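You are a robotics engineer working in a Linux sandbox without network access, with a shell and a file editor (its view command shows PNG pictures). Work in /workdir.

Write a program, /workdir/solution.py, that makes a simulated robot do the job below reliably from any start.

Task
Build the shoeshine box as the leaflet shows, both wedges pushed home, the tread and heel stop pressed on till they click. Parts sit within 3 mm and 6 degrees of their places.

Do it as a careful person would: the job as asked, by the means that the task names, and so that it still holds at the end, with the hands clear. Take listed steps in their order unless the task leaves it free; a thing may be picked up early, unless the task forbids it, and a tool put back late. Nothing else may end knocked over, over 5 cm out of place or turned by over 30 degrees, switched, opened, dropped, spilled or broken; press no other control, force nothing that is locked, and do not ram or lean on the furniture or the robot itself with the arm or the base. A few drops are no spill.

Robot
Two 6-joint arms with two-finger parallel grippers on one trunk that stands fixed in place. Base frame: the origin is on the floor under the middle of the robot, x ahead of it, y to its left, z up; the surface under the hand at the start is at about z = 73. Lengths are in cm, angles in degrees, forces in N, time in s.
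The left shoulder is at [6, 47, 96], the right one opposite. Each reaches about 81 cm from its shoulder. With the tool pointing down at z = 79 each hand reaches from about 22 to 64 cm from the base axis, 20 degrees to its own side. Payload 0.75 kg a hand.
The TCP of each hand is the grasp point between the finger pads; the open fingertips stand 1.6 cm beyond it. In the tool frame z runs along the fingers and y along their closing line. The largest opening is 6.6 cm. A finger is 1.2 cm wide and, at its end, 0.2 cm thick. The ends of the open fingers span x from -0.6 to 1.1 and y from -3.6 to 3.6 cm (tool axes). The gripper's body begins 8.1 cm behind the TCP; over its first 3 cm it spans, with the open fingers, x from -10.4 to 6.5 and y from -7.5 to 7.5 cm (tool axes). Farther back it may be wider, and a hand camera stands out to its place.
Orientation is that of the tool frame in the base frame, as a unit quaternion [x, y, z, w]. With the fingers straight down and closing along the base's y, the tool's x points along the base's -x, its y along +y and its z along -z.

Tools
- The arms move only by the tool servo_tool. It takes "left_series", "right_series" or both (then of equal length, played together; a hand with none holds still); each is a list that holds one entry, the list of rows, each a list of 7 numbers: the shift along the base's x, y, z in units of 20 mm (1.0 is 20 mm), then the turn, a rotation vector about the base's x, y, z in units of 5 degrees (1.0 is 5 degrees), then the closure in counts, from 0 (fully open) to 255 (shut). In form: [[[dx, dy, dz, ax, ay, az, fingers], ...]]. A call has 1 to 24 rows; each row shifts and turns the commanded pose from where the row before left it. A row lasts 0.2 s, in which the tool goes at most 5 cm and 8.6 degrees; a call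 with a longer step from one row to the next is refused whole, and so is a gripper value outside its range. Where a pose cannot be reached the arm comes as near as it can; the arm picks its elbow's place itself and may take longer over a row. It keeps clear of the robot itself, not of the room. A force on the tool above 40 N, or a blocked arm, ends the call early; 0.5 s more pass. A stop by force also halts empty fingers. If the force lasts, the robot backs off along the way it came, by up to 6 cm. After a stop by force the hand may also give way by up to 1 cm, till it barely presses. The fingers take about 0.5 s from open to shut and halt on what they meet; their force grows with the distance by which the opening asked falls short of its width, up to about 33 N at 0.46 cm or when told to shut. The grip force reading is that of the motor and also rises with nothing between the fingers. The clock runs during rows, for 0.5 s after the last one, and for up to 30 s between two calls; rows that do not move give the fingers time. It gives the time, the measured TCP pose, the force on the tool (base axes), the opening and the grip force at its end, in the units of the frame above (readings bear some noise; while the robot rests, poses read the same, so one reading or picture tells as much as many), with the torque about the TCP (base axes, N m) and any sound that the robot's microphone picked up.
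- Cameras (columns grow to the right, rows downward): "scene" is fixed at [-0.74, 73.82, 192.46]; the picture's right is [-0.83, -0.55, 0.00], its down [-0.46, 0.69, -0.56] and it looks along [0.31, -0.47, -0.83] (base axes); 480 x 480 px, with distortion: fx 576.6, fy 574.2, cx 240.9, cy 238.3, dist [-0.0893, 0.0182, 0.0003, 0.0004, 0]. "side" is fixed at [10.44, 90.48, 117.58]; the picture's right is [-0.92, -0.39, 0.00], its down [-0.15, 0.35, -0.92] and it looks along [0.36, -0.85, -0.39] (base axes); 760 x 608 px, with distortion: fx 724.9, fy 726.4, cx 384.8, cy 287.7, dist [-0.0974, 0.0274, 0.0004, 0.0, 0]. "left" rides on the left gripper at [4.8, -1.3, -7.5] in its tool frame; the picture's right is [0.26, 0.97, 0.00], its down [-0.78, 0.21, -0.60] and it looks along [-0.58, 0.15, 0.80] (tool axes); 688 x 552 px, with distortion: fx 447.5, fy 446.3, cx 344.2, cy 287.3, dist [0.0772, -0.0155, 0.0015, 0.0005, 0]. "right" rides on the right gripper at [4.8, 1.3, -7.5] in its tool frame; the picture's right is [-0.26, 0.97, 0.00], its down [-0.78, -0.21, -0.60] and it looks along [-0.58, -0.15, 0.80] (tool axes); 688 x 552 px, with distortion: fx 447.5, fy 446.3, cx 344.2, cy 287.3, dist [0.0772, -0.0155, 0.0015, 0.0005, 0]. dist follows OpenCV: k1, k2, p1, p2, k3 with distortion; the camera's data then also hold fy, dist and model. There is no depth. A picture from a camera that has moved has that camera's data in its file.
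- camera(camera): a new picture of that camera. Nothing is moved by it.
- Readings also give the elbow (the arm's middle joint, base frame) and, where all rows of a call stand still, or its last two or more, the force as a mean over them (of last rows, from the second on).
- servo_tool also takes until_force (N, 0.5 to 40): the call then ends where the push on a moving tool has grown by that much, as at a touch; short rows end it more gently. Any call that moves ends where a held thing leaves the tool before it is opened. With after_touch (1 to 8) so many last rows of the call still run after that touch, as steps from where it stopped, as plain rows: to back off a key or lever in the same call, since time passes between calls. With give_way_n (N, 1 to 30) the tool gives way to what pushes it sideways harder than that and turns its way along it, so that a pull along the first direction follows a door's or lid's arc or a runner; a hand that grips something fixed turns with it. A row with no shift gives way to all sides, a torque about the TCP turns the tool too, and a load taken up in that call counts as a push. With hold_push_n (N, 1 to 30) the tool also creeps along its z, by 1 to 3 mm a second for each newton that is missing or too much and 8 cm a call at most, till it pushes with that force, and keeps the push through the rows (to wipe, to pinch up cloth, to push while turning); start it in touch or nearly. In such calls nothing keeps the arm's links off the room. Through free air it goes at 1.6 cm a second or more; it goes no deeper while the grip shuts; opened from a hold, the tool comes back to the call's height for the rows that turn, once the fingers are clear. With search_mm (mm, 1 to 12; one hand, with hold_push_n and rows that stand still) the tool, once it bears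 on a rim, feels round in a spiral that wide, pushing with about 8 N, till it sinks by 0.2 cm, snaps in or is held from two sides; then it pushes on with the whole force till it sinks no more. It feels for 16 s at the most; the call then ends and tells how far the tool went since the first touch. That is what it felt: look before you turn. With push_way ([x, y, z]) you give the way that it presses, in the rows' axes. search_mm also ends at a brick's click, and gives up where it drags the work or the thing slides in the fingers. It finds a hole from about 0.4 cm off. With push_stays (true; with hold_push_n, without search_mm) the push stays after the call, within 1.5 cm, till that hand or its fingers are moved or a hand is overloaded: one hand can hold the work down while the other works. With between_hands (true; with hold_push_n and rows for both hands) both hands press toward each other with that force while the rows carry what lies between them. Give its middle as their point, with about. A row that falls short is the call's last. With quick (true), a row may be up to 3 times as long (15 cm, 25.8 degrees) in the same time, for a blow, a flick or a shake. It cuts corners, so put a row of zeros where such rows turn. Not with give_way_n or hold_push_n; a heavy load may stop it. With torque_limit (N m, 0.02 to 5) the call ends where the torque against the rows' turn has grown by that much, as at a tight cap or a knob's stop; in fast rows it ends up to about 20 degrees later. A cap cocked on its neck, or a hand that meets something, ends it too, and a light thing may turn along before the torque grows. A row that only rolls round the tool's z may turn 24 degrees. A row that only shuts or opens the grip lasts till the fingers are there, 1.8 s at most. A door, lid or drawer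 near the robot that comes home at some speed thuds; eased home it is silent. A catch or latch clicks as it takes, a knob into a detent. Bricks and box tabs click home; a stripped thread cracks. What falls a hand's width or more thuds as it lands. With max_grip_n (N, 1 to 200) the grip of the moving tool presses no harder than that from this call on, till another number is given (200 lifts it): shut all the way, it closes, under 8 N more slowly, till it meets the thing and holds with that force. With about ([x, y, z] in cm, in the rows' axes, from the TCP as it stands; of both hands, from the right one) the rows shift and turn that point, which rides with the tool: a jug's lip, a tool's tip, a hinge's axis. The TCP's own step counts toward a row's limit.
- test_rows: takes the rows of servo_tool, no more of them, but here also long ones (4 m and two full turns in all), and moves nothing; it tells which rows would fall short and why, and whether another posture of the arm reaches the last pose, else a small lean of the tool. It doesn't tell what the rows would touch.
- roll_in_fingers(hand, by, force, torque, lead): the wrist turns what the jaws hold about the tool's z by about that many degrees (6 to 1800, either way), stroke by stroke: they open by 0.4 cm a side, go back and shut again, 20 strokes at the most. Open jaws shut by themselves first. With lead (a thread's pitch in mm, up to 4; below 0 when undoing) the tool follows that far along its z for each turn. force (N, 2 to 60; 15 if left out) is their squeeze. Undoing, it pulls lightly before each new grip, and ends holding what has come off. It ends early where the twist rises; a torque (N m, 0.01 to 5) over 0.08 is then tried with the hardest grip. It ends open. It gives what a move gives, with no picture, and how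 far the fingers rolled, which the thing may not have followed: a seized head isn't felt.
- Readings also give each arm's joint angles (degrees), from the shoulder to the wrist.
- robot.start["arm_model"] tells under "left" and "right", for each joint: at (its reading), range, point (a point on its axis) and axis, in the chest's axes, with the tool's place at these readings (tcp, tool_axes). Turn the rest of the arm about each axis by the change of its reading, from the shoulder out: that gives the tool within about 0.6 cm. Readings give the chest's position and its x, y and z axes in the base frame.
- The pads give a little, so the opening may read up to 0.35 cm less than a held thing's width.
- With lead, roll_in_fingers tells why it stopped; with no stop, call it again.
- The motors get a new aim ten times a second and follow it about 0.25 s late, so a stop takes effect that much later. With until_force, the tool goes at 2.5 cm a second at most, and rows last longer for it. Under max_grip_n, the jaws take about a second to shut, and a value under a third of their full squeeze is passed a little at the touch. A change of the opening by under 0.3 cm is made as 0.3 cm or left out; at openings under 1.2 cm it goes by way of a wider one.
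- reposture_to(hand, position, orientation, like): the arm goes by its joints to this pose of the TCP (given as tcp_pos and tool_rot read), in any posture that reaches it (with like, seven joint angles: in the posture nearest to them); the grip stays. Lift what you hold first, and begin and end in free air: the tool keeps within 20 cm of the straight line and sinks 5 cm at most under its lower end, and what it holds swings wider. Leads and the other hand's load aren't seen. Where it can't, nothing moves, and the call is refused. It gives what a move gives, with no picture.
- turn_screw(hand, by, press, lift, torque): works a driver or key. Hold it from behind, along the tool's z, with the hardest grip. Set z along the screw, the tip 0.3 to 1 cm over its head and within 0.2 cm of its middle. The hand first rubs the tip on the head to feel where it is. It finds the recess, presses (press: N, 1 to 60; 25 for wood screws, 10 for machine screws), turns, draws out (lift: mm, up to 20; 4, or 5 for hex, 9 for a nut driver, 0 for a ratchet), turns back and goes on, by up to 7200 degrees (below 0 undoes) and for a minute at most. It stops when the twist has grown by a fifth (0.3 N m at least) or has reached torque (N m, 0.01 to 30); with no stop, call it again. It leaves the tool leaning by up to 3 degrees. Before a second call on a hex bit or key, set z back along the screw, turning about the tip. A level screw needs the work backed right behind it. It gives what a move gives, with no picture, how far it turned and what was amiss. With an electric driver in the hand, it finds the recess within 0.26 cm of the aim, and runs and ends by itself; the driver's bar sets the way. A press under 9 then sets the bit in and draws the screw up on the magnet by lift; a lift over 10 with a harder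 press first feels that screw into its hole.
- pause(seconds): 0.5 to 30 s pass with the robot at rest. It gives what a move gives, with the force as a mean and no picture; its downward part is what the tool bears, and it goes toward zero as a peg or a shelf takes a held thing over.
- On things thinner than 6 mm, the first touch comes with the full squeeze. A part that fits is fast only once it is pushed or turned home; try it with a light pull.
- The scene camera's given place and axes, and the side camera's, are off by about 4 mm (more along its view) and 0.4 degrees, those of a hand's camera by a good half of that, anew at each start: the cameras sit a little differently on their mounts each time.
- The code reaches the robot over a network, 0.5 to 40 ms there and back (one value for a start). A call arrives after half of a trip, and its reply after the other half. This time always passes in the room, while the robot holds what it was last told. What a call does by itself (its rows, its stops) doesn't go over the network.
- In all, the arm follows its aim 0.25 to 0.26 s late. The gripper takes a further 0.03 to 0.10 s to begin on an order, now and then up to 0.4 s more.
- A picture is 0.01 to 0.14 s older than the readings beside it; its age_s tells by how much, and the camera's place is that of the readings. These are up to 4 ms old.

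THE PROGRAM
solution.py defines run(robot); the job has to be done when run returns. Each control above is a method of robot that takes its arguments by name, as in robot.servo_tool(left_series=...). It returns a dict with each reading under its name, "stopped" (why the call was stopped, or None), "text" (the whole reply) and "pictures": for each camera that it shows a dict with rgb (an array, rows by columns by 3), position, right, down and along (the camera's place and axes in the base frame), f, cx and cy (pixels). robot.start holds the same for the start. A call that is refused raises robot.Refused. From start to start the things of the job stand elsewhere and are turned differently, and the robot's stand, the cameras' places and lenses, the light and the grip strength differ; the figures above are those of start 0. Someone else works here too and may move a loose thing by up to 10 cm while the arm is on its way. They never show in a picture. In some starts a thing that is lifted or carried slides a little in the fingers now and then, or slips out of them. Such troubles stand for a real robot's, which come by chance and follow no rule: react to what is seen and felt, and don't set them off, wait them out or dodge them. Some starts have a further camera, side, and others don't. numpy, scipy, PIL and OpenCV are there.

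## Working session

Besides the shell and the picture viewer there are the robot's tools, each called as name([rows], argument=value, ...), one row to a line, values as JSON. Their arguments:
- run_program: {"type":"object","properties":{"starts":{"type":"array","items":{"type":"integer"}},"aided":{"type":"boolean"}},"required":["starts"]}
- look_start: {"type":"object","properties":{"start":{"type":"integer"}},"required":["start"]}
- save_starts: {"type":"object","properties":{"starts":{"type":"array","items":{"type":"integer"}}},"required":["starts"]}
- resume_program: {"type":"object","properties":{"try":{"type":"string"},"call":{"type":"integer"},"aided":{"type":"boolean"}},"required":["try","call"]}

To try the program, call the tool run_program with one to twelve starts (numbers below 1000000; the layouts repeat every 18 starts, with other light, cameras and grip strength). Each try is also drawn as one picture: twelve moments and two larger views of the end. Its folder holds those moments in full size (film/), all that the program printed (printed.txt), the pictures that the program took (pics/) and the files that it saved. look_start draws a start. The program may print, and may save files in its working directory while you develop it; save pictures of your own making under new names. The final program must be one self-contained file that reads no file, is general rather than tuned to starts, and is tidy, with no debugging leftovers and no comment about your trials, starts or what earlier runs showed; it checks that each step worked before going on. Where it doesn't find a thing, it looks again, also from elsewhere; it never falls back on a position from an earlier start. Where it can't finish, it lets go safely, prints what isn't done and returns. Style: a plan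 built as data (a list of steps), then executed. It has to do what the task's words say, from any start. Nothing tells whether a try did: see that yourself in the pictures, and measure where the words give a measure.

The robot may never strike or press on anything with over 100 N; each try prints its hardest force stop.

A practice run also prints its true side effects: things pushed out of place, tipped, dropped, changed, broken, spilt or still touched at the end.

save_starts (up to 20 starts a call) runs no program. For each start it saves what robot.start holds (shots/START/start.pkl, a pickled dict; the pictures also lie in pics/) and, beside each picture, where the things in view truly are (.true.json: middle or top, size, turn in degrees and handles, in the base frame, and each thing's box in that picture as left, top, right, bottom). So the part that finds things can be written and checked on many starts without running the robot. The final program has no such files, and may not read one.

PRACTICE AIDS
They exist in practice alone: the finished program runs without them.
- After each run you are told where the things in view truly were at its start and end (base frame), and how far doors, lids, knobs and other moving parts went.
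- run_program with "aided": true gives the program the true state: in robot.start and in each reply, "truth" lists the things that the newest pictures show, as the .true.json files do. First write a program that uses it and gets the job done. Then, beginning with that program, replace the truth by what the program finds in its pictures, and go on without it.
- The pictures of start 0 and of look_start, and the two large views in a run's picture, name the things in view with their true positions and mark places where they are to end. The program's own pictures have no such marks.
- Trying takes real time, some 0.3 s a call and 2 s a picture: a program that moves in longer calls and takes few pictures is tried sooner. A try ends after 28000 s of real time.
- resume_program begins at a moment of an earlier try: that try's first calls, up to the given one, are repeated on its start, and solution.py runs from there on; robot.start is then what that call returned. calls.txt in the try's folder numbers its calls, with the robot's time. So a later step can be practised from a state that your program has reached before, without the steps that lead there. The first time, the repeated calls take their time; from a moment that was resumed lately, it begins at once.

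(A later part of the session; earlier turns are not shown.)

```bash
cd /workdir; bash dev/cut.sh 033_start126 1115 1300 | head -24; for r in runs/02[5-9]_* runs/03[0-2]_*; do cat $r/printed.txt 2>/dev/null | grep -E "^(put in|lay the|push the|press on|find the)" | sed -E 's/^[^:]*: //; s/(left|right) //g; s/stopped in row [0-9]+//' | cut -c1-70; done | sort | uniq -c | sort -rn | head -40
```

```text
1116 ==== checkpoint put in the footrest clock 2535.2 cpu 2
1122 hint footrest 0.8 [0.12 0.04 -0.02]
1122 direct inf stop inf False
1122 rake footrest right [-0. -0. -1.] [3. 0.06 0. ]
1127 raked [0.19 0.32 0.21 -0.1 0.38 0.43] [-6.6, -4.1, 9.7]
1137 hint footrest 0.86 [-0.26 0.28 -0.07]
1137 grasp right footrest 5.47 4.0 [0.01 -0.61 -0.79] [-0.05 0.61 -0.79] [45.11 39.43 59.94 29.67 58.22 116.73]
1139 fit 1 | footrest 1 165 0.70 [-0.01 0. 0.08 -0.04 0. 0.08]
1145 at grasp [0.04 -0.14 -0.14 -0.26 0.18 -0.16]
1146 closed 4.06 4.0 [0.04 -0.13 -0.11 -0.25 0.34 -0.21]
1156 fit 3 | side board 12 793 0.79 [0.03 -0.01 0.08 0.04 0.09 0.06] | footrest 1 288 0.74 [-0.03 0.19 0.06 -0.1 0.41 -0.01]
1156 fit 3 | pillar 1 186 0.60 [-0.03 0.02 0.01 0.07 -0.01 -0.01] | pillar 1 86 0.60 [0. -0.01 -0. -0.01 0.02 0. ] | footrest 1 285 0.74 [0. 0. 0.01 0.02 0.02 0. ]
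1156 seen 4.31 [-0.04 0.21 -0.03 -0.04 0.27 0.03]
1168 fit 8 | side board 12 2448 0.75 [-0.02 0.03 0.03 0.04 0.09 0.01] | footrest 1 756 0.78 [-0.03 0.02 0. -0.01 -0.1 0.15]
1168 fit 8 | pillar 1 507 0.58 [-0.01 0.01 -0.02 0.02 0.03 -0.03] | pillar 1 207 0.54 [-0.01 0.03 -0.01 -0.03 0.01 0.01] | footrest 1 758 0.77 [-0.01 -0. 0. 0.04 -0. 0.08
1168 seen 1.69 [-0.01 -0.04 -0.02 -0.01 -0.05 0.02]
1168 mouth 1.69 [-0.01 -0.04 -0.02 -0.01 -0.05 0.02]
1169 dip 0.5 0.78
1169 pecked 0.32 [-0.04 0.1 -0.02 -0.04 0.09 0.02] [-6.2, -6.2, -5.2]
1171 fit 2 | side board 12 480 0.81 [0.01 -0.03 -0.03 -0.04 -0.02 -0.09] | footrest 1 196 0.75 [-0.01 -0.01 -0.01 0.26 -0.04 0.25]
1171 fit 2 | pillar 1 41 0.59 [-0.02 0.01 -0.01 -0. -0. 0. ] | pillar 1 46 0.56 [-0. 0.03 0. -0.01 -0.02 0. ] | footrest 1 196 0.72 [0. -0.01 0. 0.04 -0.01 0.04]
1171 seen 0.34 [-0.05 0.12 0.01 -0.05 0.06 -0.01]
1172 pushed 0.03 [0.04 -0.03 0.03 0.04 -0.05 -0.03] [3.0, 2.7, -1.0]
1181 fit 4 | side board 12 1379 0.80 [0. 0.03 0.01 0.06 -0.06 0.07] | footrest 1 461 0.80 [-0.04 0.04 -0.01 -0.11 0.03 -0.15]
      8 the arm stopped:  (hand): the held thing the tool; the commanded pose 
      4 something is in the way of the hand
      2 the box is not where it was
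      1 the wedge is not where it was
      1 the wedge does not sit right
```

```bash
cd /workdir; for r in runs/02[5-9]_* runs/03[0-2]_*; do cat $r/out.txt 2>/dev/null | grep -E "^(put in|lay the|push the|press on|find the)" | sed -E "s/^[^:]*: //; s/(left|right) //g; s/stopped in row [0-9]+//" | cut -c1-70 | sed "s|^|$(basename $r) |"; done | awk '{r=$1; $1=""; c[$0]++; if (!(index(s[$0],r))) s[$0]=s[$0]" "r} END{for(k in c) print c[k],k," ::",substr(s[k],1,120)}' | sort -rn
```

```text
26  test drop  ::  026_start63 026_start64 026_start65 026_start67 026_start69 026_start71 026_start72 026_start73 029_start92 029_start93
16  the arm stopped: (hand): the held thing the tool; the commanded pose  ::  026_start63 026_start67 026_start73 027_start78 028_start83 028_start84 028_start85 028_start86 028_start91 029_start10
15  something is in the way of the hand  ::  025_start57 027_start74 029_start92 029_start94 029_start96 029_start97
9  no hand gets at the end board  ::  026_start66 029_start94
6  the wedge is not where it was  ::  025_start58 027_start76 029_start95 030_start112 032_start125 032_start132
6  the arm stopped: hand out of reach, approached as far as the arm can  ::  028_start86 032_start126
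6  the arm is too short  ::  028_start85 028_start90
6  the arm finds no way  ::  025_start48 027_start77 028_start86
6  no hand gets at the side board  ::  026_start64 028_start86
4  the pillar is not where it was  ::  029_start108
4  no hand gets at the divider  ::  026_start72
4  no grasp takes the divider where it has to go  ::  026_start65
3  the side board does not sit right  ::  029_start92
3  the bridge is not where it was  ::  026_start67
3  no grasp takes the wedge where it has to go  ::  026_start71
3  no grasp takes the heel stop where it has to go  ::  026_start69
2  the footrest is not where it was  ::  028_start85
2  the floor is not where it was  ::  027_start78 028_start83
2  no hand gets at the footrest  ::  030_start115 032_start126
1  the side board does not go in  ::  026_start65
1  the heel stop is not where it was  ::  030_start115
1  the arm stopped: (hand): the force on the tool passed its limit at 50  ::  027_start79
1  the arm stopped: (hand): the force on the tool passed its limit at 40  ::  032_start128
1  no hand gets at the tread  ::  029_start95
```

```bash
cd /workdir; cat > /tmp/e.py <<'E'
exec(open('/tmp/ed.py').read())
sub('65','''        rig.settle(push.arm, shifted(push.start, 0.6 * Z), within=(0.12, 0.12, 0.15), step=0.8)
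''','''        with shop.shunning(push.start):
            rig.settle(push.arm, shifted(push.start, 0.6 * Z), within=(0.12, 0.12, 0.15), step=0.8)
''')
E
python /tmp/e.py; python dev/final.py; cp solution.py dev/final_034.py; bash dev/b.sh "PATIENCE=5"
```

```text
unused attr missing
156115 bytes 3103 lines; over 120: 0 over 130: 0
```

run_program(starts=[133,135,136,137,138,139,140,141,142], aided=true)

```text
start 133: the program ran to its end; ended at 2897 s after 1301 calls; force stops 0; side effects: none; picture: runs/034_start133/film.png
truly, at the start (base frame, cm): box floor middle [46.3, -1.5, 73.8], turned -101.0 degrees; red side board middle [27.4, 33.6, 77.3], turned -107.0 degrees; red side board middle [32.5, 32.0, 77.3], turned -107.0 degrees; divider middle [37.7, 30.4, 77.3], turned -107.0 degrees; divider middle [42.9, 28.8, 77.3], turned -107.0 degrees; end board middle [48.0, 27.3, 83.2], turned -107.0 degrees; end board middle [53.2, 25.7, 83.2], turned -107.0 degrees; bridge board middle [27.7, -4.0, 73.7], turned -87.0 degrees; red wedge middle [31.8, -46.7, 73.8], turned 135.0 degrees; pillar middle [31.2, -25.0, 75.8], turned 79.0 degrees; red wedge middle [29.8, -37.5, 73.8], turned -108.0 degrees; pillar middle [54.8, -22.3, 75.8], turned -68.0 degrees; footrest middle [23.7, -34.9, 73.6], turned 89.0 degrees; brass heel stop middle [43.5, -13.0, 75.4], turned -151.0 degrees; rubber tread middle [37.3, 1.4, 74.6], turned 36.0 degrees; board stand middle [40.3, 29.6, 74.6], turned -107.0 degrees
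truly, at the end (base frame, cm): box floor middle [41.8, 1.0, 73.8], turned -93.0 degrees; red side board middle [35.7, 1.4, 78.2], turned 86.0 degrees; red side board middle [48.1, 0.6, 78.2], turned 86.0 degrees; divider middle [41.6, -2.8, 78.2], turned 177.0 degrees; divider middle [42.1, 4.8, 78.2], turned -3.0 degrees; end board middle [42.6, 12.5, 83.0], turned -3.0 degrees; end board middle [41.2, -10.5, 82.9], turned 177.0 degrees; bridge board middle [41.8, 1.0, 88.9], turned -94.0 degrees; red wedge middle [41.1, -10.9, 90.4], turned -93.0 degrees; pillar middle [41.6, -4.0, 91.3], turned -169.0 degrees; red wedge middle [42.6, 12.8, 90.4], turned 86.0 degrees; pillar middle [42.2, 6.0, 91.3], turned 0.0 degrees; footrest middle [41.9, 1.0, 93.6], turned 86.0 degrees; brass heel stop middle [41.5, -6.6, 94.5], turned -94.0 degrees; rubber tread middle [42.2, 6.0, 94.2], turned 87.0 degrees; timer knob middle [29.5, 53.0, 73.9], turned -40.0 degrees

start 135: the program ran to its end; ended at 2666 s after 1201 calls; force stops 0; side effects: none; picture: runs/034_start135/film.png
truly, at the start (base frame, cm): box floor middle [48.0, 9.0, 73.8], turned -103.0 degrees; red side board middle [30.5, 39.6, 77.3], turned -86.0 degrees; red side board middle [35.9, 40.0, 77.3], turned -86.0 degrees; divider middle [41.3, 40.3, 77.3], turned -86.0 degrees; divider middle [46.7, 40.7, 77.3], turned -86.0 degrees; end board middle [52.1, 41.0, 83.2], turned -86.0 degrees; end board middle [57.4, 41.4, 83.2], turned -86.0 degrees; bridge board middle [25.3, 6.0, 73.7], turned -88.0 degrees; red wedge middle [34.6, -26.1, 73.8], turned -106.0 degrees; pillar middle [35.4, -13.4, 75.8], turned 41.0 degrees; red wedge middle [34.8, -35.0, 73.8], turned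 60.0 degrees; pillar middle [57.4, -10.0, 75.8], turned 42.0 degrees; footrest middle [27.5, -29.0, 73.6], turned -90.0 degrees; brass heel stop middle [54.7, -23.3, 75.1], turned 149.0 degrees; rubber tread middle [34.4, -5.1, 73.8], turned -1.0 degrees; fittings board middle [49.9, -27.3, 74.2], turned -81.0 degrees
truly, at the end (base frame, cm): box floor middle [42.0, 4.4, 73.8], turned -87.0 degrees; red side board middle [35.8, 4.1, 78.2], turned 93.0 degrees; red side board middle [48.2, 4.8, 78.2], turned 93.0 degrees; divider middle [42.1, 0.6, 78.2], turned -177.0 degrees; divider middle [41.7, 8.2, 78.2], turned -177.0 degrees; end board middle [41.4, 15.9, 82.9], turned -177.0 degrees; end board middle [42.6, -7.0, 82.9], turned -177.0 degrees; bridge board middle [42.0, 4.4, 88.9], turned 93.0 degrees; red wedge middle [41.4, 16.2, 90.4], turned 93.0 degrees; pillar middle [41.8, 9.5, 91.3], turned 2.0 degrees; red wedge middle [42.7, -7.5, 90.4], turned -86.0 degrees; pillar middle [42.2, -0.5, 91.3], turned 17.0 degrees; footrest middle [42.0, 4.4, 93.6], turned 93.0 degrees; brass heel stop middle [42.3, -3.1, 94.5], turned -87.0 degrees; rubber tread middle [41.8, 9.4, 94.2], turned 93.0 degrees; timer knob middle [29.5, 63.0, 73.9], turned -40.0 degrees

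start 136: the program ran to its end; ended at 2548 s after 1157 calls; force stops 0; side effects: none; picture: runs/034_start136/film.png
truly, at the start (base frame, cm): box floor middle [49.5, 2.0, 73.8], turned -90.0 degrees; red side board middle [36.1, 33.0, 77.3], turned -105.0 degrees; red side board middle [41.3, 31.6, 77.3], turned -105.0 degrees; divider middle [46.5, 30.2, 77.3], turned -105.0 degrees; divider middle [51.7, 28.8, 77.3], turned -105.0 degrees; end board middle [56.9, 27.5, 83.2], turned -105.0 degrees; end board middle [62.2, 26.1, 83.2], turned -105.0 degrees; bridge board middle [30.5, -2.2, 73.7], turned -85.0 degrees; red wedge middle [39.2, -18.7, 73.8], turned 96.0 degrees; pillar middle [61.8, -11.6, 75.8], turned 95.0 degrees; red wedge middle [54.7, -17.4, 73.8], turned 165.0 degrees; pillar middle [58.1, -32.6, 76.1], turned -85.0 degrees; footrest middle [29.8, -30.5, 73.6], turned -95.0 degrees; brass heel stop middle [40.2, -23.0, 74.1], turned -72.0 degrees; rubber tread middle [30.6, -18.7, 74.8], turned 136.0 degrees; board stand middle [49.1, 29.5, 74.6], turned -105.0 degrees
truly, at the end (base frame, cm): box floor middle [44.5, 2.1, 73.8], turned -86.0 degrees; red side board middle [38.4, 1.7, 78.2], turned 94.0 degrees; red side board middle [50.7, 2.6, 78.2], turned -86.0 degrees; divider middle [44.2, 5.9, 78.2], turned 4.0 degrees; divider middle [44.9, -1.7, 78.2], turned 4.0 degrees; end board middle [43.7, 13.6, 83.0], turned -176.0 degrees; end board middle [45.4, -9.3, 82.9], turned -176.0 degrees; bridge board middle [44.6, 2.2, 88.9], turned -86.0 degrees; red wedge middle [43.6, 14.0, 90.4], turned 95.0 degrees; pillar middle [45.0, -2.8, 91.3], turned 67.0 degrees; red wedge middle [45.4, -9.6,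 90.4], turned -86.0 degrees; pillar middle [44.1, 7.2, 91.3], turned -95.0 degrees; footrest middle [44.5, 2.2, 93.6], turned 95.0 degrees; brass heel stop middle [45.2, -5.3, 94.5], turned -86.0 degrees; rubber tread middle [44.1, 7.2, 94.2], turned -85.0 degrees; timer knob middle [34.5, 58.0, 73.9], turned -40.0 degrees

start 137: the program ran to its end; ended at 2781 s after 1284 calls; force stops 0; side effects: none; picture: runs/034_start137/film.png
truly, at the start (base frame, cm): box floor middle [54.5, 4.1, 73.8], turned 7.0 degrees; red side board middle [34.6, 28.8, 77.3], turned -77.0 degrees; red side board middle [39.8, 30.0, 77.3], turned -77.0 degrees; divider middle [45.1, 31.2, 77.3], turned -77.0 degrees; divider middle [50.4, 32.4, 77.3], turned -77.0 degrees; end board middle [55.6, 33.6, 83.2], turned -77.0 degrees; end board middle [60.9, 34.8, 83.2], turned -77.0 degrees; bridge board middle [25.9, -3.6, 73.7], turned -84.0 degrees; red wedge middle [58.9, -15.1, 73.8], turned 50.0 degrees; pillar middle [41.2, -15.5, 75.8], turned -104.0 degrees; red wedge middle [35.2, -28.8, 73.8], turned -84.0 degrees; pillar middle [34.5, -9.3, 75.8], turned -83.0 degrees; footrest middle [26.1, -37.8, 73.6], turned -91.0 degrees; brass heel stop middle [24.3, -23.0, 73.7], turned 177.0 degrees; rubber tread middle [33.9, -18.7, 73.8], turned 15.0 degrees; board stand middle [47.7, 31.8, 74.6], turned -77.0 degrees
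truly, at the end (base frame, cm): box floor middle [41.8, -0.3, 73.8], turned 86.0 degrees; red side board middle [35.7, 0.1, 78.2], turned 86.0 degrees; red side board middle [48.1, -0.7, 78.2], turned 86.0 degrees; divider middle [41.6, -4.1, 78.2], turned -4.0 degrees; divider middle [42.2, 3.4, 78.2], turned -4.0 degrees; end board middle [41.1, -11.8, 83.0], turned 176.0 degrees; end board middle [42.6, 11.1, 83.0], turned 176.0 degrees; bridge board middle [41.9, -0.3, 88.9], turned -94.0 degrees; red wedge middle [42.7, 11.5, 90.4], turned 87.0 degrees; pillar middle [42.2, 4.7, 91.3], turned -100.0 degrees; red wedge middle [41.1, -12.1, 90.4], turned -93.0 degrees; pillar middle [41.6, -5.2, 91.3], turned 129.0 degrees; footrest middle [41.9, -0.2, 93.6], turned 87.0 degrees; brass heel stop middle [41.4, -7.8, 94.5], turned -93.0 degrees; rubber tread middle [42.2, 4.8, 94.2], turned 87.0 degrees; timer knob middle [29.5, 53.0, 73.9], turned -40.0 degrees

start 138: the program ran to its end; ended at 2728 s after 1266 calls; force stops 0; side effects: none; picture: runs/034_start138/film.png
truly, at the start (base frame, cm): box floor middle [51.0, -3.9, 73.8], turned 85.0 degrees; red side board middle [33.1, 27.1, 77.3], turned -92.0 degrees; red side board middle [38.5, 26.9, 77.3], turned -92.0 degrees; divider middle [43.9, 26.7, 77.3], turned -92.0 degrees; divider middle [49.3, 26.5, 77.3], turned -92.0 degrees; end board middle [54.7, 26.3, 83.2], turned -92.0 degrees; end board middle [60.1, 26.0, 83.2], turned -92.0 degrees; bridge board middle [30.9, -5.8, 73.7], turned -82.0 degrees; red wedge middle [39.5, -23.8, 73.8], turned -113.0 degrees; pillar middle [48.0, -25.9, 75.8], turned 114.0 degrees; red wedge middle [50.8, -56.1, 73.8],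 turned 123.0 degrees; pillar middle [33.2, -26.7, 75.8], turned -10.0 degrees; footrest middle [28.8, -42.8, 73.6], turned 65.0 degrees; brass heel stop middle [42.5, -24.5, 73.7], turned -67.0 degrees; rubber tread middle [38.4, -37.3, 74.7], turned 103.0 degrees; board stand middle [46.6, 26.6, 74.6], turned -92.0 degrees
truly, at the end (base frame, cm): box floor middle [41.7, -1.3, 73.8], turned 88.0 degrees; red side board middle [35.6, -1.1, 78.2], turned 88.0 degrees; red side board middle [48.0, -1.5, 78.2], turned -92.0 degrees; divider middle [41.6, -5.1, 78.2], turned -1.0 degrees; divider middle [41.9, 2.5, 78.2], turned 179.0 degrees; end board middle [41.4, -12.8, 82.9], turned 178.0 degrees; end board middle [42.1, 10.2, 82.9], turned 178.0 degrees; bridge board middle [41.8, -1.3, 88.9], turned -92.0 degrees; red wedge middle [42.0, 10.5, 90.4], turned 89.0 degrees; pillar middle [41.9, 3.7, 91.3], turned -105.0 degrees; red wedge middle [41.4, -13.1, 90.4], turned -92.0 degrees; pillar middle [41.7, -6.3, 91.3], turned -136.0 degrees; footrest middle [41.8, -1.3, 93.6], turned 89.0 degrees; brass heel stop middle [41.7, -8.9, 94.5], turned -91.0 degrees; rubber tread middle [41.9, 3.7, 94.2], turned -91.0 degrees; timer knob middle [29.5, 48.0, 73.9], turned -40.0 degrees

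start 139: the program ran to its end; ended at 3660 s after 1637 calls; force stops 0; side effects: none; picture: runs/034_start139/film.png
truly, at the start (base frame, cm): box floor middle [60.9, 12.7, 73.8], turned 87.0 degrees; red side board middle [35.9, 41.9, 77.3], turned -95.0 degrees; red side board middle [41.2, 41.4, 77.3], turned -95.0 degrees; divider middle [46.6, 40.9, 77.3], turned -95.0 degrees; divider middle [52.0, 40.4, 77.3], turned -95.0 degrees; end board middle [57.4, 39.9, 83.2], turned -95.0 degrees; end board middle [62.7, 39.4, 83.2], turned -95.0 degrees; bridge board middle [42.8, 4.9, 73.7], turned -82.0 degrees; red wedge middle [35.4, -15.1, 73.8], turned -172.0 degrees; pillar middle [55.7, -39.3, 75.8], turned 11.0 degrees; red wedge middle [49.4, -40.9, 73.8], turned 105.0 degrees; pillar middle [51.8, -6.9, 75.8], turned 115.0 degrees; footrest middle [39.8, -28.7, 73.6], turned 115.0 degrees; brass heel stop middle [41.3, -21.0, 74.1], turned 18.0 degrees; rubber tread middle [40.6, 6.3, 74.7], turned 136.0 degrees; board stand middle [49.3, 40.7, 74.6], turned -95.0 degrees
truly, at the end (base frame, cm): box floor middle [48.3, 4.9, 73.8], turned 96.0 degrees; red side board middle [42.2, 4.3, 78.2], turned -84.0 degrees; red side board middle [54.6, 5.6, 78.2], turned -84.0 degrees; divider middle [48.8, 1.1, 78.2], turned 6.0 degrees; divider middle [48.0, 8.7, 78.2], turned -174.0 degrees; end board middle [49.6, -6.5, 82.9], turned 6.0 degrees; end board middle [47.2, 16.4, 83.0], turned -174.0 degrees; bridge board middle [48.4, 4.9, 88.9], turned 96.0 degrees; red wedge middle [47.2, 16.6, 90.4], turned 97.0 degrees; pillar middle [47.9, 9.9, 91.3], turned 1.0 degrees; red wedge middle [49.6, -6.8, 90.4], turned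 -83.0 degrees; pillar middle [49.0, 0.0, 91.3], turned 129.0 degrees; footrest middle [48.4, 4.9, 93.6], turned 96.0 degrees; brass heel stop middle [49.2, -2.6, 94.5], turned -84.0 degrees; rubber tread middle [47.9, 9.9, 94.2], turned 97.0 degrees; timer knob middle [39.5, 63.0, 73.9], turned -40.0 degrees

start 140: the program ran to its end; ended at 2840 s after 1295 calls; force stops 0; side effects: none; picture: runs/034_start140/film.png
truly, at the start (base frame, cm): box floor middle [47.6, 15.0, 73.8], turned 180.0 degrees; red side board middle [20.8, 40.6, 77.3], turned -95.0 degrees; red side board middle [26.2, 40.1, 77.3], turned -95.0 degrees; divider middle [31.6, 39.6, 77.3], turned -95.0 degrees; divider middle [37.0, 39.1, 77.3], turned -95.0 degrees; end board middle [42.4, 38.6, 83.2], turned -95.0 degrees; end board middle [47.7, 38.1, 83.2], turned -95.0 degrees; bridge board middle [23.6, 3.5, 73.7], turned -93.0 degrees; red wedge middle [44.9, -0.8, 73.8], turned -95.0 degrees; pillar middle [32.0, -13.7, 75.8], turned -154.0 degrees; red wedge middle [29.6, -36.6, 73.8], turned -151.0 degrees; pillar middle [29.5, -23.3, 75.8], turned -95.0 degrees; footrest middle [20.6, -26.5, 73.6], turned -97.0 degrees; brass heel stop middle [49.6, -19.9, 75.1], turned 85.0 degrees; rubber tread middle [35.8, -5.5, 73.8], turned -92.0 degrees; board stand middle [34.3, 39.4, 74.6], turned -95.0 degrees
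truly, at the end (base frame, cm): box floor middle [40.1, 3.7, 73.8], turned -89.0 degrees; red side board middle [33.9, 3.7, 78.2], turned 91.0 degrees; red side board middle [46.3, 3.8, 78.2], turned 91.0 degrees; divider middle [40.1, 7.5, 78.2], turned -179.0 degrees; divider middle [40.2, -0.1, 78.2], turned -179.0 degrees; end board middle [40.3, -7.8, 82.9], turned 1.0 degrees; end board middle [40.0, 15.2, 82.9], turned 1.0 degrees; bridge board middle [40.1, 3.8, 88.9], turned -89.0 degrees; red wedge middle [40.0, 15.6, 90.4], turned 91.0 degrees; pillar middle [40.0, 8.8, 91.3], turned -104.0 degrees; red wedge middle [40.2, -8.1, 90.4], turned -90.0 degrees; pillar middle [40.2, -1.2, 91.3], turned -2.0 degrees; footrest middle [40.1, 3.8, 93.6], turned 92.0 degrees; brass heel stop middle [40.3, -3.8, 94.5], turned -88.0 degrees; rubber tread middle [40.0, 8.8, 94.2], turned -88.0 degrees; blue shoe nozzle middle [46.5, 60.3, 78.9], turned -90.0 degrees

start 141: the program ran to its end; ended at 2913 s after 1311 calls; force stops 0; side effects: none; picture: runs/034_start141/film.png
truly, at the start (base frame, cm): box floor middle [49.5, 7.0, 73.8], turned -90.0 degrees; red side board middle [38.1, 37.1, 77.3], turned -82.0 degrees; red side board middle [43.4, 37.8, 77.3], turned -82.0 degrees; divider middle [48.8, 38.6, 77.3], turned -82.0 degrees; divider middle [54.1, 39.3, 77.3], turned -82.0 degrees; end board middle [59.5, 40.0, 83.2], turned -82.0 degrees; end board middle [64.8, 40.8, 83.2], turned -82.0 degrees; bridge board middle [24.7, -1.0, 73.7], turned -90.0 degrees; red wedge middle [36.1, -5.1, 73.8], turned -88.0 degrees; pillar middle [49.5, -11.8, 75.8], turned -154.0 degrees; red wedge middle [33.5, -38.1, 73.8],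 turned 26.0 degrees; pillar middle [58.4, -34.0, 75.8], turned 9.0 degrees; footrest middle [25.1, -28.8, 73.6], turned -95.0 degrees; brass heel stop middle [46.7, -31.7, 75.1], turned 8.0 degrees; rubber tread middle [43.9, 1.4, 75.5], turned 75.0 degrees; fittings board middle [46.5, -26.0, 74.2], turned -90.0 degrees
truly, at the end (base frame, cm): box floor middle [41.8, 1.8, 73.8], turned -86.0 degrees; red side board middle [35.6, 1.4, 78.2], turned -86.0 degrees; red side board middle [48.0, 2.2, 78.2], turned -86.0 degrees; divider middle [42.1, -2.0, 78.2], turned 4.0 degrees; divider middle [41.5, 5.6, 78.2], turned 4.0 degrees; end board middle [41.0, 13.3, 83.0], turned 4.0 degrees; end board middle [42.6, -9.7, 82.9], turned -176.0 degrees; bridge board middle [41.8, 1.8, 88.9], turned -86.0 degrees; red wedge middle [41.0, 13.6, 90.4], turned 95.0 degrees; pillar middle [41.4, 6.8, 91.3], turned 10.0 degrees; red wedge middle [42.6, -10.0, 90.4], turned -86.0 degrees; pillar middle [42.1, -3.1, 91.3], turned 24.0 degrees; footrest middle [41.7, 1.9, 93.6], turned 93.0 degrees; brass heel stop middle [42.2, -5.7, 94.5], turned -87.0 degrees; rubber tread middle [41.4, 6.9, 94.2], turned 93.0 degrees; timer knob middle [29.5, 63.0, 73.9], turned -40.0 degrees

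start 142: the program ran to its end; ended at 3004 s after 1363 calls; force stops 0; side effects: none; picture: runs/034_start142/film.png
truly, at the start (base frame, cm): box floor middle [42.7, -7.0, 73.8], turned -86.0 degrees; red side board middle [33.3, 30.4, 77.3], turned -101.0 degrees; red side board middle [38.6, 29.4, 77.3], turned -101.0 degrees; divider middle [43.9, 28.4, 77.3], turned -101.0 degrees; divider middle [49.2, 27.3, 77.3], turned -101.0 degrees; end board middle [54.5, 26.3, 83.2], turned -101.0 degrees; end board middle [59.8, 25.3, 83.2], turned -101.0 degrees; bridge board middle [28.6, -7.9, 73.7], turned -93.0 degrees; red wedge middle [22.7, -18.5, 73.8], turned 96.0 degrees; pillar middle [57.7, -4.9, 75.8], turned -9.0 degrees; red wedge middle [31.9, -45.0, 73.8], turned 84.0 degrees; pillar middle [53.5, -40.3, 76.1], turned -88.0 degrees; footrest middle [26.3, -36.4, 73.6], turned -94.0 degrees; brass heel stop middle [48.9, -14.7, 75.4], turned 39.0 degrees; rubber tread middle [31.8, -41.3, 74.2], turned -25.0 degrees; fittings board middle [47.9, -38.5, 74.2], turned -88.0 degrees
truly, at the end (base frame, cm): box floor middle [42.5, 0.1, 73.8], turned -90.0 degrees; red side board middle [36.2, 0.1, 78.2], turned 90.0 degrees; red side board middle [48.6, 0.0, 78.2], turned -90.0 degrees; divider middle [42.4, 3.9, 78.2], turned 0.0 degrees; divider middle [42.5, -3.8, 78.2], turned 0.0 degrees; end board middle [42.5, 11.6, 82.9], turned 0.0 degrees; end board middle [42.5, -11.4, 82.9], turned 180.0 degrees; bridge board middle [42.5, 0.1, 88.9], turned 90.0 degrees; red wedge middle [42.5, 11.9, 90.4], turned 90.0 degrees; pillar middle [42.6, 5.2, 91.3], turned 5.0 degrees; red wedge middle [42.5, -11.7, 90.4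], turned -91.0 degrees; pillar middle [42.5, -4.8, 91.3], turned -38.0 degrees; footrest middle [42.6, 0.2, 93.6], turned 90.0 degrees; brass heel stop middle [42.6, -7.4, 94.5], turned -91.0 degrees; rubber tread middle [42.6, 5.2, 94.2], turned -90.0 degrees; timer knob middle [29.5, 53.0, 73.9], turned -40.0 degrees
```

```bash
cd /workdir; bash dev/sum.sh 034 | cut -c1-220; grep -c "heard snap" runs/034_*/out.txt; grep -h "heard" runs/034_*/out.txt | grep -v snap | cut -c1-120 | head -20
```

```text
## 034_start133
1075: put in the tread: the right arm stopped: stopped in row 6 (right hand): the held thing left the tool; the commanded pose is now the measured one
1298 ==== checkpoint end clock 2883.2 cpu 440
rss 569 NOT DONE []
## 034_start135
129: lay the floor ready: the floor is not where it was
1197 ==== checkpoint end clock 2651.8 cpu 400
rss 517 NOT DONE []
## 034_start136
1153 ==== checkpoint end clock 2533.2 cpu 318
rss 499 NOT DONE []
## 034_start137
1281 ==== checkpoint end clock 2765.2 cpu 354
rss 585 NOT DONE []
## 034_start138
1263 ==== checkpoint end clock 2714.6 cpu 350
rss 576 NOT DONE []
## 034_start139
506: put in the divider no. 1: something is in the way of the left hand
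548: put in the divider no. 1: something is in the way of the left hand
780: put in the divider no. 1: the divider does not sit right
1633 ==== checkpoint end clock 3644.0 cpu 480
rss 485 NOT DONE []
## 034_start140
1292 ==== checkpoint end clock 2826.9 cpu 420
rss 536 NOT DONE []
## 034_start141
1308 ==== checkpoint end clock 2900.5 cpu 393
rss 567 NOT DONE []
## 034_start142
1071: put in the footrest: the fingers missed the tread
1359 ==== checkpoint end clock 2986.3 cpu 430
rss 527 NOT DONE []
runs/034_start133/out.txt:2
runs/034_start135/out.txt:2
runs/034_start136/out.txt:2
runs/034_start137/out.txt:2
runs/034_start138/out.txt:2
runs/034_start139/out.txt:2
runs/034_start140/out.txt:2
runs/034_start141/out.txt:2
runs/034_start142/out.txt:2
```

```bash
cd /workdir; bash dev/cut.sh 034_start139 440 900 "hint\|stock\|scan" 190 | grep -v " fit " | head -120
```

```text
 442 seen 9.23 [0.03 -0.34 0.01 0.03 -0.52 -0.01]
 456 seen 4.19 [-0.03 -0.13 -0.08 -0.03 -0.11 0.08]
 458 mouth 3.82 [-0.05 0.02 -0.01 -0.05 -0.03 0.01]
 459 dip 0.5 0.45
 459 pecked 3.05 [0.05 0.08 0.02 0.05 0.05 -0.02] [-8.3, 7.9, -3.5]
 461 seen 3.04 [0.02 0.05 0.04 0.02 0.04 -0.04]
 462 pushed 2.19 [0.02 0.07 -0.01 0.02 0.05 0.01] [0.6, -1.7, -2.0]
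 463 pushed 1.25 [0.04 0.07 -0. 0.04 0.02 0. ] [-3.9, 4.3, -2.0]
 464 pushed 0.42 [-0.05 -0. -0.02 -0.05 -0.04 0.02] [3.8, -4.1, -0.6]
 465 pushed 0.03 [-0.05 -0. -0.02 -0.05 -0.04 0.02] [-3.9, 4.4, 0.5]
 474 MISFIT side board [-0.06 -0.03 -0. -0.05 -0.01 0.04] [-0.03 0.11 -0.04] 0.83
 474 ==== checkpoint put in the divider no. 1 clock 1057.6 cpu 199
 485 grasp left divider 2.81 0.9 [0.06 0.5 -0.86] [0.5 0.05 -0.87] [56.51 54.37 56.45 -29.74 58.75 -105.57]
 495 at grasp [-0.03 0.11 -0.06 0.16 -0.1 0.05]
 496 closed 0.82 0.9 [-0.03 0.11 -0.06 0.24 -0.03 0.08]
 506 SLID divider 0.48 0.83 [-0. -0.03 -0.86 -0.11 0.16 -0.15]
 506 seen 8.38 [-0.22 0.05 -0.01 -0.22 -0.06 0.01]
put in the divider no. 1: something is in the way of the left hand
 (SlantedInsertion if kind is END else Insertion)(shop, arm, seat).run()
 511 ==== checkpoint put in the divider no. 1 clock 1149.8 cpu 205
 539 found wedge [0.86 0.79] [49.05 -41.12 73.79] [0. 0.02 1. ]
 539 found pillar [0.76 0.68] [33.66 -38.85 75.83] [0. 0. 1.]
 539 found pillar [0.69 0.64] [55.35 -39.57 75.84] [-0.01 0.01 1. ]
 539 ==== checkpoint put in the divider no. 1 clock 1212.6 cpu 236
 548 SLID divider 0.18 0.81 [1.6 0.2 0.74 1.86 -15.77 1.13]
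 548 seen 9.72 [-0.97 0.2 -1.73 -0.48 0.21 1.73]
put in the divider no. 1: something is in the way of the left hand
 (SlantedInsertion if kind is END else Insertion)(shop, arm, seat).run()
 557 ==== checkpoint put in the divider no. 1 clock 1286.6 cpu 238
 586 found pillar [0.72 0.68] [33.66 -38.85 75.82] [-0.02 -0.02 1. ]
 586 found pillar [0.72 0.63] [55.37 -39.57 75.83] [-0.01 0. 1. ]
 586 ==== checkpoint put in the divider no. 1 clock 1352.2 cpu 267
 604 grasp left divider 8.52 0.9 [-0.08 -0.79 -0.61] [0.79 0.07 -0.61] [58.36 58.42 59.88 -60.68 54.17 -82.15]
 610 at grasp [0.02 -0.06 0.04 0.18 -0.02 0.07]
 611 closed 0.82 0.9 [0.01 -0.07 0.04 0.18 -0.02 0.07]
 623 SLID divider 0.35 0.82 [0.48 -0.04 -0.37 0.2 -5.37 0.79]
 623 seen 8.59 [-0.78 0.15 -0.97 -0.63 0.17 0.97]
 635 seen 4.0 [-0.07 0.03 -0.04 -0.07 0.06 0.04]
 637 mouth 3.89 [-0.02 0.03 -0.01 -0.02 0.05 0.01]
 638 dip 0.5 0.6
 638 pecked 2.9 [0.04 -0.05 0. 0.04 -0.06 -0. ] [-3.9, 6.9, -1.3]
 640 seen 2.92 [0.05 -0.04 0.03 0.05 0.01 -0.03]
 641 pushed 1.85 [0.06 -0.04 -0.01 0.06 -0.04 0.01] [0.7, 0.0, -2.2]
 642 pushed 1.46 [-0.01 0.12 -0.06 -0.01 0.12 0.06] [-6.2, 6.6, 3.4]
 643 pushed 1.48 [-0.05 0.2 -0.06 -0.05 0.16 0.06] [-10.4, 14.0, 5.5]
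 644 pushed 1.47 [-0.07 0.23 -0.07 -0.07 0.17 0.07] [-1.4, -1.6, 6.0]
 658 seen 4.08 [-0.05 -0.02 -0.03 -0.04 0.05 0.03]
 658 mouth 4.08 [-0.05 -0.02 -0.03 -0.04 0.05 0.03]
 659 dip 0.5 0.22
 660 dip 0.78 0.8
 660 pecked 2.7 [0.01 -0.03 0.01 0.01 0.04 -0.01] [-0.5, 0.8, -3.7]
 662 seen 2.7 [-0. -0.04 0.03 -0. -0.02 -0.03]
 663 pushed 2.0 [-0.03 -0.03 -0.01 -0.03 0. 0.01] [-3.8, 5.4, -1.9]
 664 pushed 1.48 [-0.05 0.04 -0.01 -0.05 0.1 0.01] [0.1, -1.7, 0.3]
 665 pushed 1.42 [-0.1 0.12 -0.06 -0.1 0.12 0.06] [6.3, -12.4, 2.5]
 666 pushed 1.46 [-0.1 0.17 -0.05 -0.09 0.17 0.05] [-11.0, 16.2, 4.7]
 680 seen 4.15 [-0.03 -0.07 0.01 -0.03 -0.01 -0.01]
 682 mouth 4.03 [0.06 0.01 -0.01 0.06 0.01 0.01]
 683 dip 0.5 0.13
 684 dip 0.78 0.73
 684 pecked 2.77 [0.03 -0.01 -0.01 0.03 -0.01 0.01] [-0.7, 0.2, -1.1]
 686 seen 2.79 [-0.01 0. 0.01 -0.01 0.02 -0.01]
 687 pushed 2.19 [0.01 0. -0.02 0.01 0.01 0.02] [-5.0, 11.1, -1.8]
 688 pushed 1.51 [-0. -0.01 -0.02 -0. 0.01 0.02] [1.8, -3.3, -2.4]
 689 pushed 1.48 [-0.06 0.09 -0.04 -0.06 0.13 0.04] [-4.0, 7.8, 2.7]
 690 pushed 1.43 [-0.09 0.14 -0.09 -0.09 0.13 0.09] [-0.4, -1.3, 2.4]
 702 seen 4.2 [-0.01 0.1 0.05 -0.01 0.09 -0.05]
 707 mouth 3.89 [-0.04 -0. 0.02 -0.04 -0.01 -0.02]
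 708 dip 0.5 0.2
 709 dip 0.78 0.81
 709 pecked 2.69 [-0.05 -0.04 -0.01 -0.05 -0.07 0.01] [3.3, -6.5, -2.3]
 711 seen 2.7 [-0.03 0.01 0.04 -0.03 -0.02 -0.04]
 712 pushed 2.01 [-0.02 0.02 -0. -0.02 0.01 0. ] [-4.4, 7.0, -1.9]
 713 pushed 1.54 [-0.05 0.04 -0.03 -0.05 0.06 0.03] [-2.1, 4.0, -1.0]
 714 pushed 1.5 [-0.11 0.16 -0.06 -0.11 0.13 0.06] [3.4, -9.2, 4.4]
 715 pushed 1.49 [-0.13 0.17 -0.07 -0.12 0.14 0.07] [-0.3, -2.5, 3.3]
 726 seen 4.05 [-0.03 -0.08 0.02 -0.03 -0.08 -0.02]
 728 mouth 4.07 [-0.03 0.14 -0.02 -0.03 0.1 0.02]
 729 dip 0.5 0.06
 729 pecked 3.44 [-0.01 0.17 -0.03 -0.01 0.18 0.03] [-4.8, 9.0, -0.1]
 745 seen 4.15 [-0.19 0.05 0.01 -0.19 -0.03 -0.01]
 750 mouth 3.87 [-0.03 -0.15 -0. -0.03 -0.17 0. ]
 751 dip 0.5 0.2
 752 dip 0.78 0.51
 752 pecked 2.99 [0.05 -0.07 -0.03 0.05 -0.04 0.03] [6.2, -10.2, -1.7]
 754 seen 3.0 [0.05 -0.05 0. 0.05 -0.01 -0. ]
 755 pushed 2.44 [0.04 -0.04 0. 0.04 -0.03 -0. ] [-6.5, 11.6, -0.6]
 756 pushed 1.81 [0.06 -0.06 0. 0.07 -0.03 -0. ] [4.1, -9.5, -1.7]
 757 pushed 1.37 [0.03 0.02 -0.02 0.03 0.05 0.02] [-2.1, 4.0, -0.2]
 758 pushed 1.35 [0.01 0.16 -0.03 0.01 0.14 0.03] [-0.4, -4.6, 4.0]
 759 pushed 1.3 [0.02 0.22 -0.06 0.02 0.14 0.06] [-1.5, -1.5, 1.4]
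 770 MISFIT divider [-0. -0.14 1.06 -0. -0.05 1.05] [0.88 -0.06 -0.43] 0.51
 780 MISFIT divider [0.01 -0.1 0.98 0.01 -0.03 1.08] [0.83 0.45 -0.35] 0.48
put in the divider no. 1: the divider does not sit right
 780 ==== checkpoint put in the divider no. 1 clock 1759.1 cpu 287
 834 found pillar [0.75 0.66] [33.67 -38.84 75.85] [-0.02 -0.02 1. ]
 834 found pillar [0.68 0.64] [55.33 -39.57 75.88] [-0.01 0.01 1. ]
 834 ==== checkpoint put in the divider no. 2 clock 1871.2 cpu 325
 842 grasp left divider 1.15 0.9 [-0.13 -0. -0.99] [0.13 0.01 -0.99] [46.87 45.41 68.74 -5.22 61.77 -125.49]
 850 at grasp [0.11 -0.01 -0.03 0.16 0.02 0.04]
 851 closed 0.82 0.9 [0.12 0. -0.02 0.27 -0.1 0.03]
 861 seen 8.74 [-0.35 0.2 0.38 -0.33 0.24 -0.38]
 873 seen 4.15 [-0.14 0. -0.05 -0.14 0.03 0.05]
 874 mouth 3.97 [-0.05 -0.04 -0.03 -0.05 -0.03 0.03]
 875 dip 0.5 0.58
 875 pecked 2.92 [-0.02 -0. -0.01 -0.02 0.01 0.01] [5.2, -5.9, -1.2]
 877 seen 2.89 [0. 0. 0.01 0. 0.03 -0.01]
 878 pushed 2.03 [-0.03 -0.05 -0. -0.03 -0.02 0. ] [-6.5, 8.5, -2.6]
 879 pushed 1.26 [-0.04 0.01 -0.01 -0.04 0.04 0.01] [-2.9, 2.6, -1.1]
 880 pushed 0.55 [-0.03 -0.04 -0.01 -0.03 -0.03 0.01] [-5.2, 7.3, -2.1]
 881 pushed 0.01 [-0.05 -0. -0.01 -0.05 0.02 0.01] [-2.7, 3.9, -0.2]
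 892 MISFIT divider [-0.07 0.04 0.06 -0.07 -0.02 0.04] [0.02 -0.1 0.25] 0.92
 892 ==== checkpoint put in the bridge clock 2029.6 cpu 332
```

```bash
cd /workdir; cat > /tmp/t1.py <<'E'
exec(open('/workdir/dev/lab.py').read())
run='034_start139'
L=logof(run); A=aims_of(L)
for i in list(range(496,512))+list(range(540,558)):
    n,kw,r=L[i]
    if n=='servo_tool' and 'left_series' in kw:
        a=A[i]['left']
        print(i,len(kw['left_series'][0]),r['left_tcp_pos'],'aim',None if a is None else a[:3,3],readq(r,'left'),r['left_wrist_force'],r['left_opening'],r['stopped'])
track(run,'divider',480,900,tol=0.15)
E
timeout 300 python /tmp/t1.py
```

```text
496 2 [51.59, 38.15, 79.48] aim [51.98 38.1  80.66] [ 22.39  41.55  84.29 -29.86  67.42 -58.63] [0.4, 0.3, -0.2] 0.82 None
497 6 [51.61, 38.12, 80.48] aim [51.94 38.17 81.62] [ 22.39  40.38  84.24 -29.58  68.35 -59.35] [3.6, -1.5, -2.3] 0.82 None
498 8 [51.7, 38.08, 83.9] aim [51.91 38.16 85.1 ] [ 22.35  36.87  83.19 -28.68  72.19 -61.94] [-0.9, 0.5, -3.9] 0.82 None
499 24 [45.21, 8.67, 98.86] aim [ 44.88   9.08 101.07] [  53.93   28.93   67.46  -28.84   71.27 -107.26] [12.3, -16.5, -0.1] 0.82 None
500 10 [46.61, 1.4, 89.61] aim [46.74  1.22 91.31] [  56.31   47.9    50.91  -27.12   68.89 -112.15] [1.9, -1.4, -0.8] 0.82 None
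507 4 [46.46, 1.33, 90.23] aim [46.68  1.29 92.24] [  56.55   47.7    50.14  -27.22   70.   -113.31] [5.7, -8.9, -2.7] 0.82 None
508 10 [46.63, 1.0, 86.87] aim [46.73  1.21 87.16] [  56.86   49.63   53.44  -29.45   64.6  -110.7 ] [-8.1, 11.5, 9.8] 0.82 None
509 6 [46.4, 1.06, 86.23] aim [46.66  1.33 86.5 ] [  56.87   49.77   54.23  -29.06   64.02 -109.99] [-14.3, 18.7, 6.8] 0.82 None
510 4 [46.59, 1.15, 86.47] aim [46.72  0.9  88.22] [  56.68   49.65   54.02  -29.06   64.17 -110.29] [-3.7, 6.1, -1.8] 0.82 None
511 11 [46.92, 1.1, 90.23] aim [46.84  1.06 92.23] [  56.4    47.99   49.88  -27.8    68.85 -113.25] [1.9, -3.5, -1.8] 0.82 None
540 24 [46.42, 23.58, 107.08] aim [ 46.32  23.72 107.93] [ 37.63   4.58  87.52 -19.89  64.41 -58.98] [-9.1, 7.7, -5.9] 0.82 None
541 16 [46.62, 1.14, 90.34] aim [46.64  1.13 92.01] [  56.56   48.35   48.75  -27.23   70.62 -113.15] [5.1, -6.5, 0.0] 0.82 None
549 9 [47.03, 1.11, 90.25] aim [47.    1.08 92.39] [  51.67   61.91   18.82  -10.77   91.73 -125.79] [8.4, -10.0, -1.4] 0.82 None
550 4 [47.04, 1.11, 90.44] aim [47.01  1.   92.64] [  51.71   60.67   20.97  -10.9    90.45 -125.56] [1.5, -0.3, -3.1] 0.82 None
551 4 [47.05, 0.98, 91.76] aim [46.92  1.01 92.76] [  51.72   61.37   17.07  -10.74   92.78 -125.7 ] [-7.0, 9.1, -0.1] 0.82 None
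552 5 [46.99, 1.0, 91.19] aim [46.94  0.94 93.01] [  51.75   60.     20.88  -10.71   90.55 -125.23] [-6.1, 8.3, -5.0] 0.82 None
553 4 [47.08, 0.86, 91.4] aim [46.95  0.87 93.26] [  51.69   60.44   19.63  -10.49   90.87 -125.72] [3.6, -3.7, -0.3] 0.82 None
554 11 [47.28, 0.65, 88.5] aim [47.03  0.75 88.32] [  51.97   55.86   34.52  -11.66   78.75 -123.02] [8.9, -12.5, 14.7] 0.82 None
555 7 [47.3, 0.69, 88.49] aim [46.88  0.93 87.67] [  51.93   56.07   34.11  -11.63   79.12 -122.89] [0.2, -0.4, 13.2] 0.82 None
556 4 [47.2, 0.36, 88.59] aim [47.46  0.28 91.41] [  52.17   56.2    33.72  -11.6    78.92 -122.66] [10.0, -12.8, -1.9] 0.82 None
557 7 [47.29, -0.03, 91.14] aim [47.34 -0.02 93.37] [  52.37   56.01   29.43  -11.61   81.89 -123.1 ] [7.7, -11.1, 0.3] 0.82 None
480 divider [46.6, 40.9, 77.3] -95.0 0
480 divider [52.0, 40.4, 77.3] -95.0 0
501 divider [48.9, 1.3, 86.5] -174.0 0
516 divider [29.7, 49.2, 104.5] 7.0 20
542 divider [49.5, 1.1, 87.8] -174.0 16
563 divider [29.6, 49.1, 104.6] 7.0 22
589 divider [39.4, 27.8, 79.3] 1.0 2
598 divider [39.1, 28.0, 76.5] 0.0 0
617 divider [49.4, 1.2, 86.6] 6.0 9
628 divider [48.8, 1.2, 82.2] 6.0 0
639 divider [48.7, 1.3, 81.1] 6.0 0
649 divider [48.6, 1.3, 81.9] 6.0 0
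661 divider [48.7, 1.3, 80.9] 6.0 1
702 divider [48.7, 1.0, 82.4] 7.0 1
718 divider [48.8, 1.1, 82.0] 6.0 1
745 divider [48.9, 1.2, 82.4] 7.0 0
745 divider [39.1, 28.0, 76.5] 0.0 0
763 divider [48.7, 1.1, 78.2] 6.0 0
856 divider [48.3, 8.5, 86.8] -174.0 4
864 divider [48.0, 8.7, 82.1] -173.0 0
873 divider [48.1, 8.7, 82.3] -173.0 0
876 divider [48.0, 8.6, 81.0] -173.0 0
885 divider [48.0, 8.7, 78.2] -173.0 0
```

```bash
cd /workdir; grep -n "^def scan" -A32 src/*.py | cut -d- -f3- | cut -c1-130; grep -n "^def spread" -A10 src/*.py | cut -d- -f3-; grep -h MISFIT runs/03[24]_*/out.txt | awk '{k=$3; s=$NF; n[k]++; if (s<0.65) low[k]++; if (!(k in m) || s<m[k]) m[k]=s} END{for(k in n) print k,n[k],low[k]+0,m[k]}'
```

```text
src/20_vision.py:346:def scan(views, group, things, count=3):
    """The few best motions, of many within the group's spread, for bringing its outline onto edges."""
    random, shown = np.random.default_rng(0), []
    pivot = np.mean([thing.middle for thing in group.things], 0) if group.pivot is None else group.pivot
    for view in views:
        lines = zip(*(outline(view, thing, things, 70 // len(group.things)) for thing in group.things))
        points, ways, weight = (np.concatenate(column) for column in lines)
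        if len(points) > 3:
            edges = grain(cv2.GaussianBlur(view.rgb.astype(np.float32), (0, 0), 1)) * view.open_pixels[..., None]
            shown.append((view, points, ways, weight, edges, view.matrix[0, 0] / np.linalg.norm(view.eye - pivot)))
    if not shown:
        return []

    def scores(tries, blur):
        moves, total = motions(tries @ group.spread.T, pivot), 0
        for view, points, ways, weight, edges, scale in shown:
            pixels, inside = view.project(carry(moves, points))
            dx, dy = np.moveaxis(unit(view.project(carry(moves, points + 0.05 * ways))[0] - pixels), -1, 0)
            seen = sample(cv2.GaussianBlur(edges, (0, 0), blur * scale), pixels)
            total = total + ((seen[..., 0] * (dx * dx - dy * dy) + seen[..., 1] * 2 * dx * dy) * inside) @ weight
        return total

    sizes = np.linalg.norm(group.spread, axis=0) * np.repeat([1, np.radians(group.things[0].kind.reach)], 3)
    tries = random.uniform(-1, 1, (2500, 6))
    ranked, best = tries[np.argsort(-scores(tries, 0.28))], []
    while len(ranked) and len(best) < 10:
        best.append(ranked[0])
        ranked = ranked[np.abs((ranked - ranked[0]) * sizes).max(1) > 0.7]
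    for blur in (0.22, 0.15, 0.1, 0.08):
        steps = random.normal(0, 1, (len(best), 40, 6)) * np.minimum(blur / sizes, 0.3)
        tries = np.array(best)[:, None] + steps * (np.arange(40) > 0)[:, None]
        found = scores(tries.reshape(-1, 6), blur).reshape(len(best), -1)
        best, found = tries[np.arange(len(best)), found.argmax(1)], found.max(1)
src/20_vision.py:154:def spread(pose=frame(), shift=(0.1, 0.1, 0.1), tilt=(0.5, 0.5, 0.5)):
    """A matrix that maps six unit errors to a twist, with the given sizes along the axes of a pose."""
    return np.kron(np.eye(2), pose[:3, :3]) * np.r_[shift, tilt]


def lying(shift, yaw, lift=0.05, tilt=0.2):
    return spread(frame(), (shift, shift, lift), (tilt, tilt, yaw))


@dataclass(eq=False)
class Group:
wedge 72 0 0.66
side 36 0 0.72
end 37 0 0.74
divider 37 2 0.48
pillar 37 36 0.34
footrest 17 0 0.75
bridge 18 0 0.73
heel 34 7 0.58
tread 34 1 0.63
```

```bash
cd /workdir; sed -n 1,40p dev/final_034.py; grep -n '#' dev/final_034.py | cut -c1-140
```

```text
"""Builds the shoeshine box of the leaflet with two arms and their hand cameras.

Lengths are in cm and angles in degrees, poses are 4 x 4 matrices in the base frame.
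"""
import copy
import itertools
from contextlib import contextmanager, nullcontext, suppress
from dataclasses import dataclass, field, replace
from functools import cached_property
from operator import itemgetter

import cv2
import numpy as np
from scipy.ndimage import distance_transform_edt
from scipy.optimize import least_squares
from scipy.spatial import ConvexHull, cKDTree
from scipy.spatial.transform import Rotation

# ---------------------------------------------------------------- geometry

X, Y, Z = np.eye(3)
TABLE = 73.0


class Trouble(Exception):
    """A step did not come out as it should."""

    def __init__(self, text, missing=None):
        super().__init__(text)
        self.missing = missing


def unit(v):
    v = np.asarray(v, float)
    return v / np.maximum(np.linalg.norm(v, axis=-1, keepdims=True), 1e-12)


def turn(axis, angle):
    """Rotation matrices about one axis, for any array of angles."""
    a = np.radians(np.asarray(angle, float))[..., None, None]
19:# ---------------------------------------------------------------- geometry
113:# ---------------------------------------------------------------- kinematics
177:# ---------------------------------------------------------------- the kit
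371:# ---------------------------------------------------------------- the robot's own shape
440:# ---------------------------------------------------------------- pictures
586:# ---------------------------------------------------------------- fitting shapes to edges
823:# ---------------------------------------------------------------- finding things anywhere on the table
1217:# ---------------------------------------------------------------- driving the soft arms
1383:# ---------------------------------------------------------------- ways to hold the parts
1469:# ---------------------------------------------------------------- room to move
1738:# ---------------------------------------------------------------- hands and eyes together
2085:# ---------------------------------------------------------------- moving loose parts about
2459:# ---------------------------------------------------------------- the box and its joints
2551:# ---------------------------------------------------------------- getting the floor to where both hands can work
2707:# ---------------------------------------------------------------- putting parts into their seats
2933:# ---------------------------------------------------------------- pressing parts home
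3029:# ---------------------------------------------------------------- the plan
```

```bash
cd /workdir; python dev/final.py; cmp solution.py dev/final_034.py && echo same; grep -nE "note\(|checkpoint|pickle|open\(|truth|traceback" solution.py
```

```text
unused attr missing
156115 bytes 3103 lines; over 120: 0 over 130: 0
same
```

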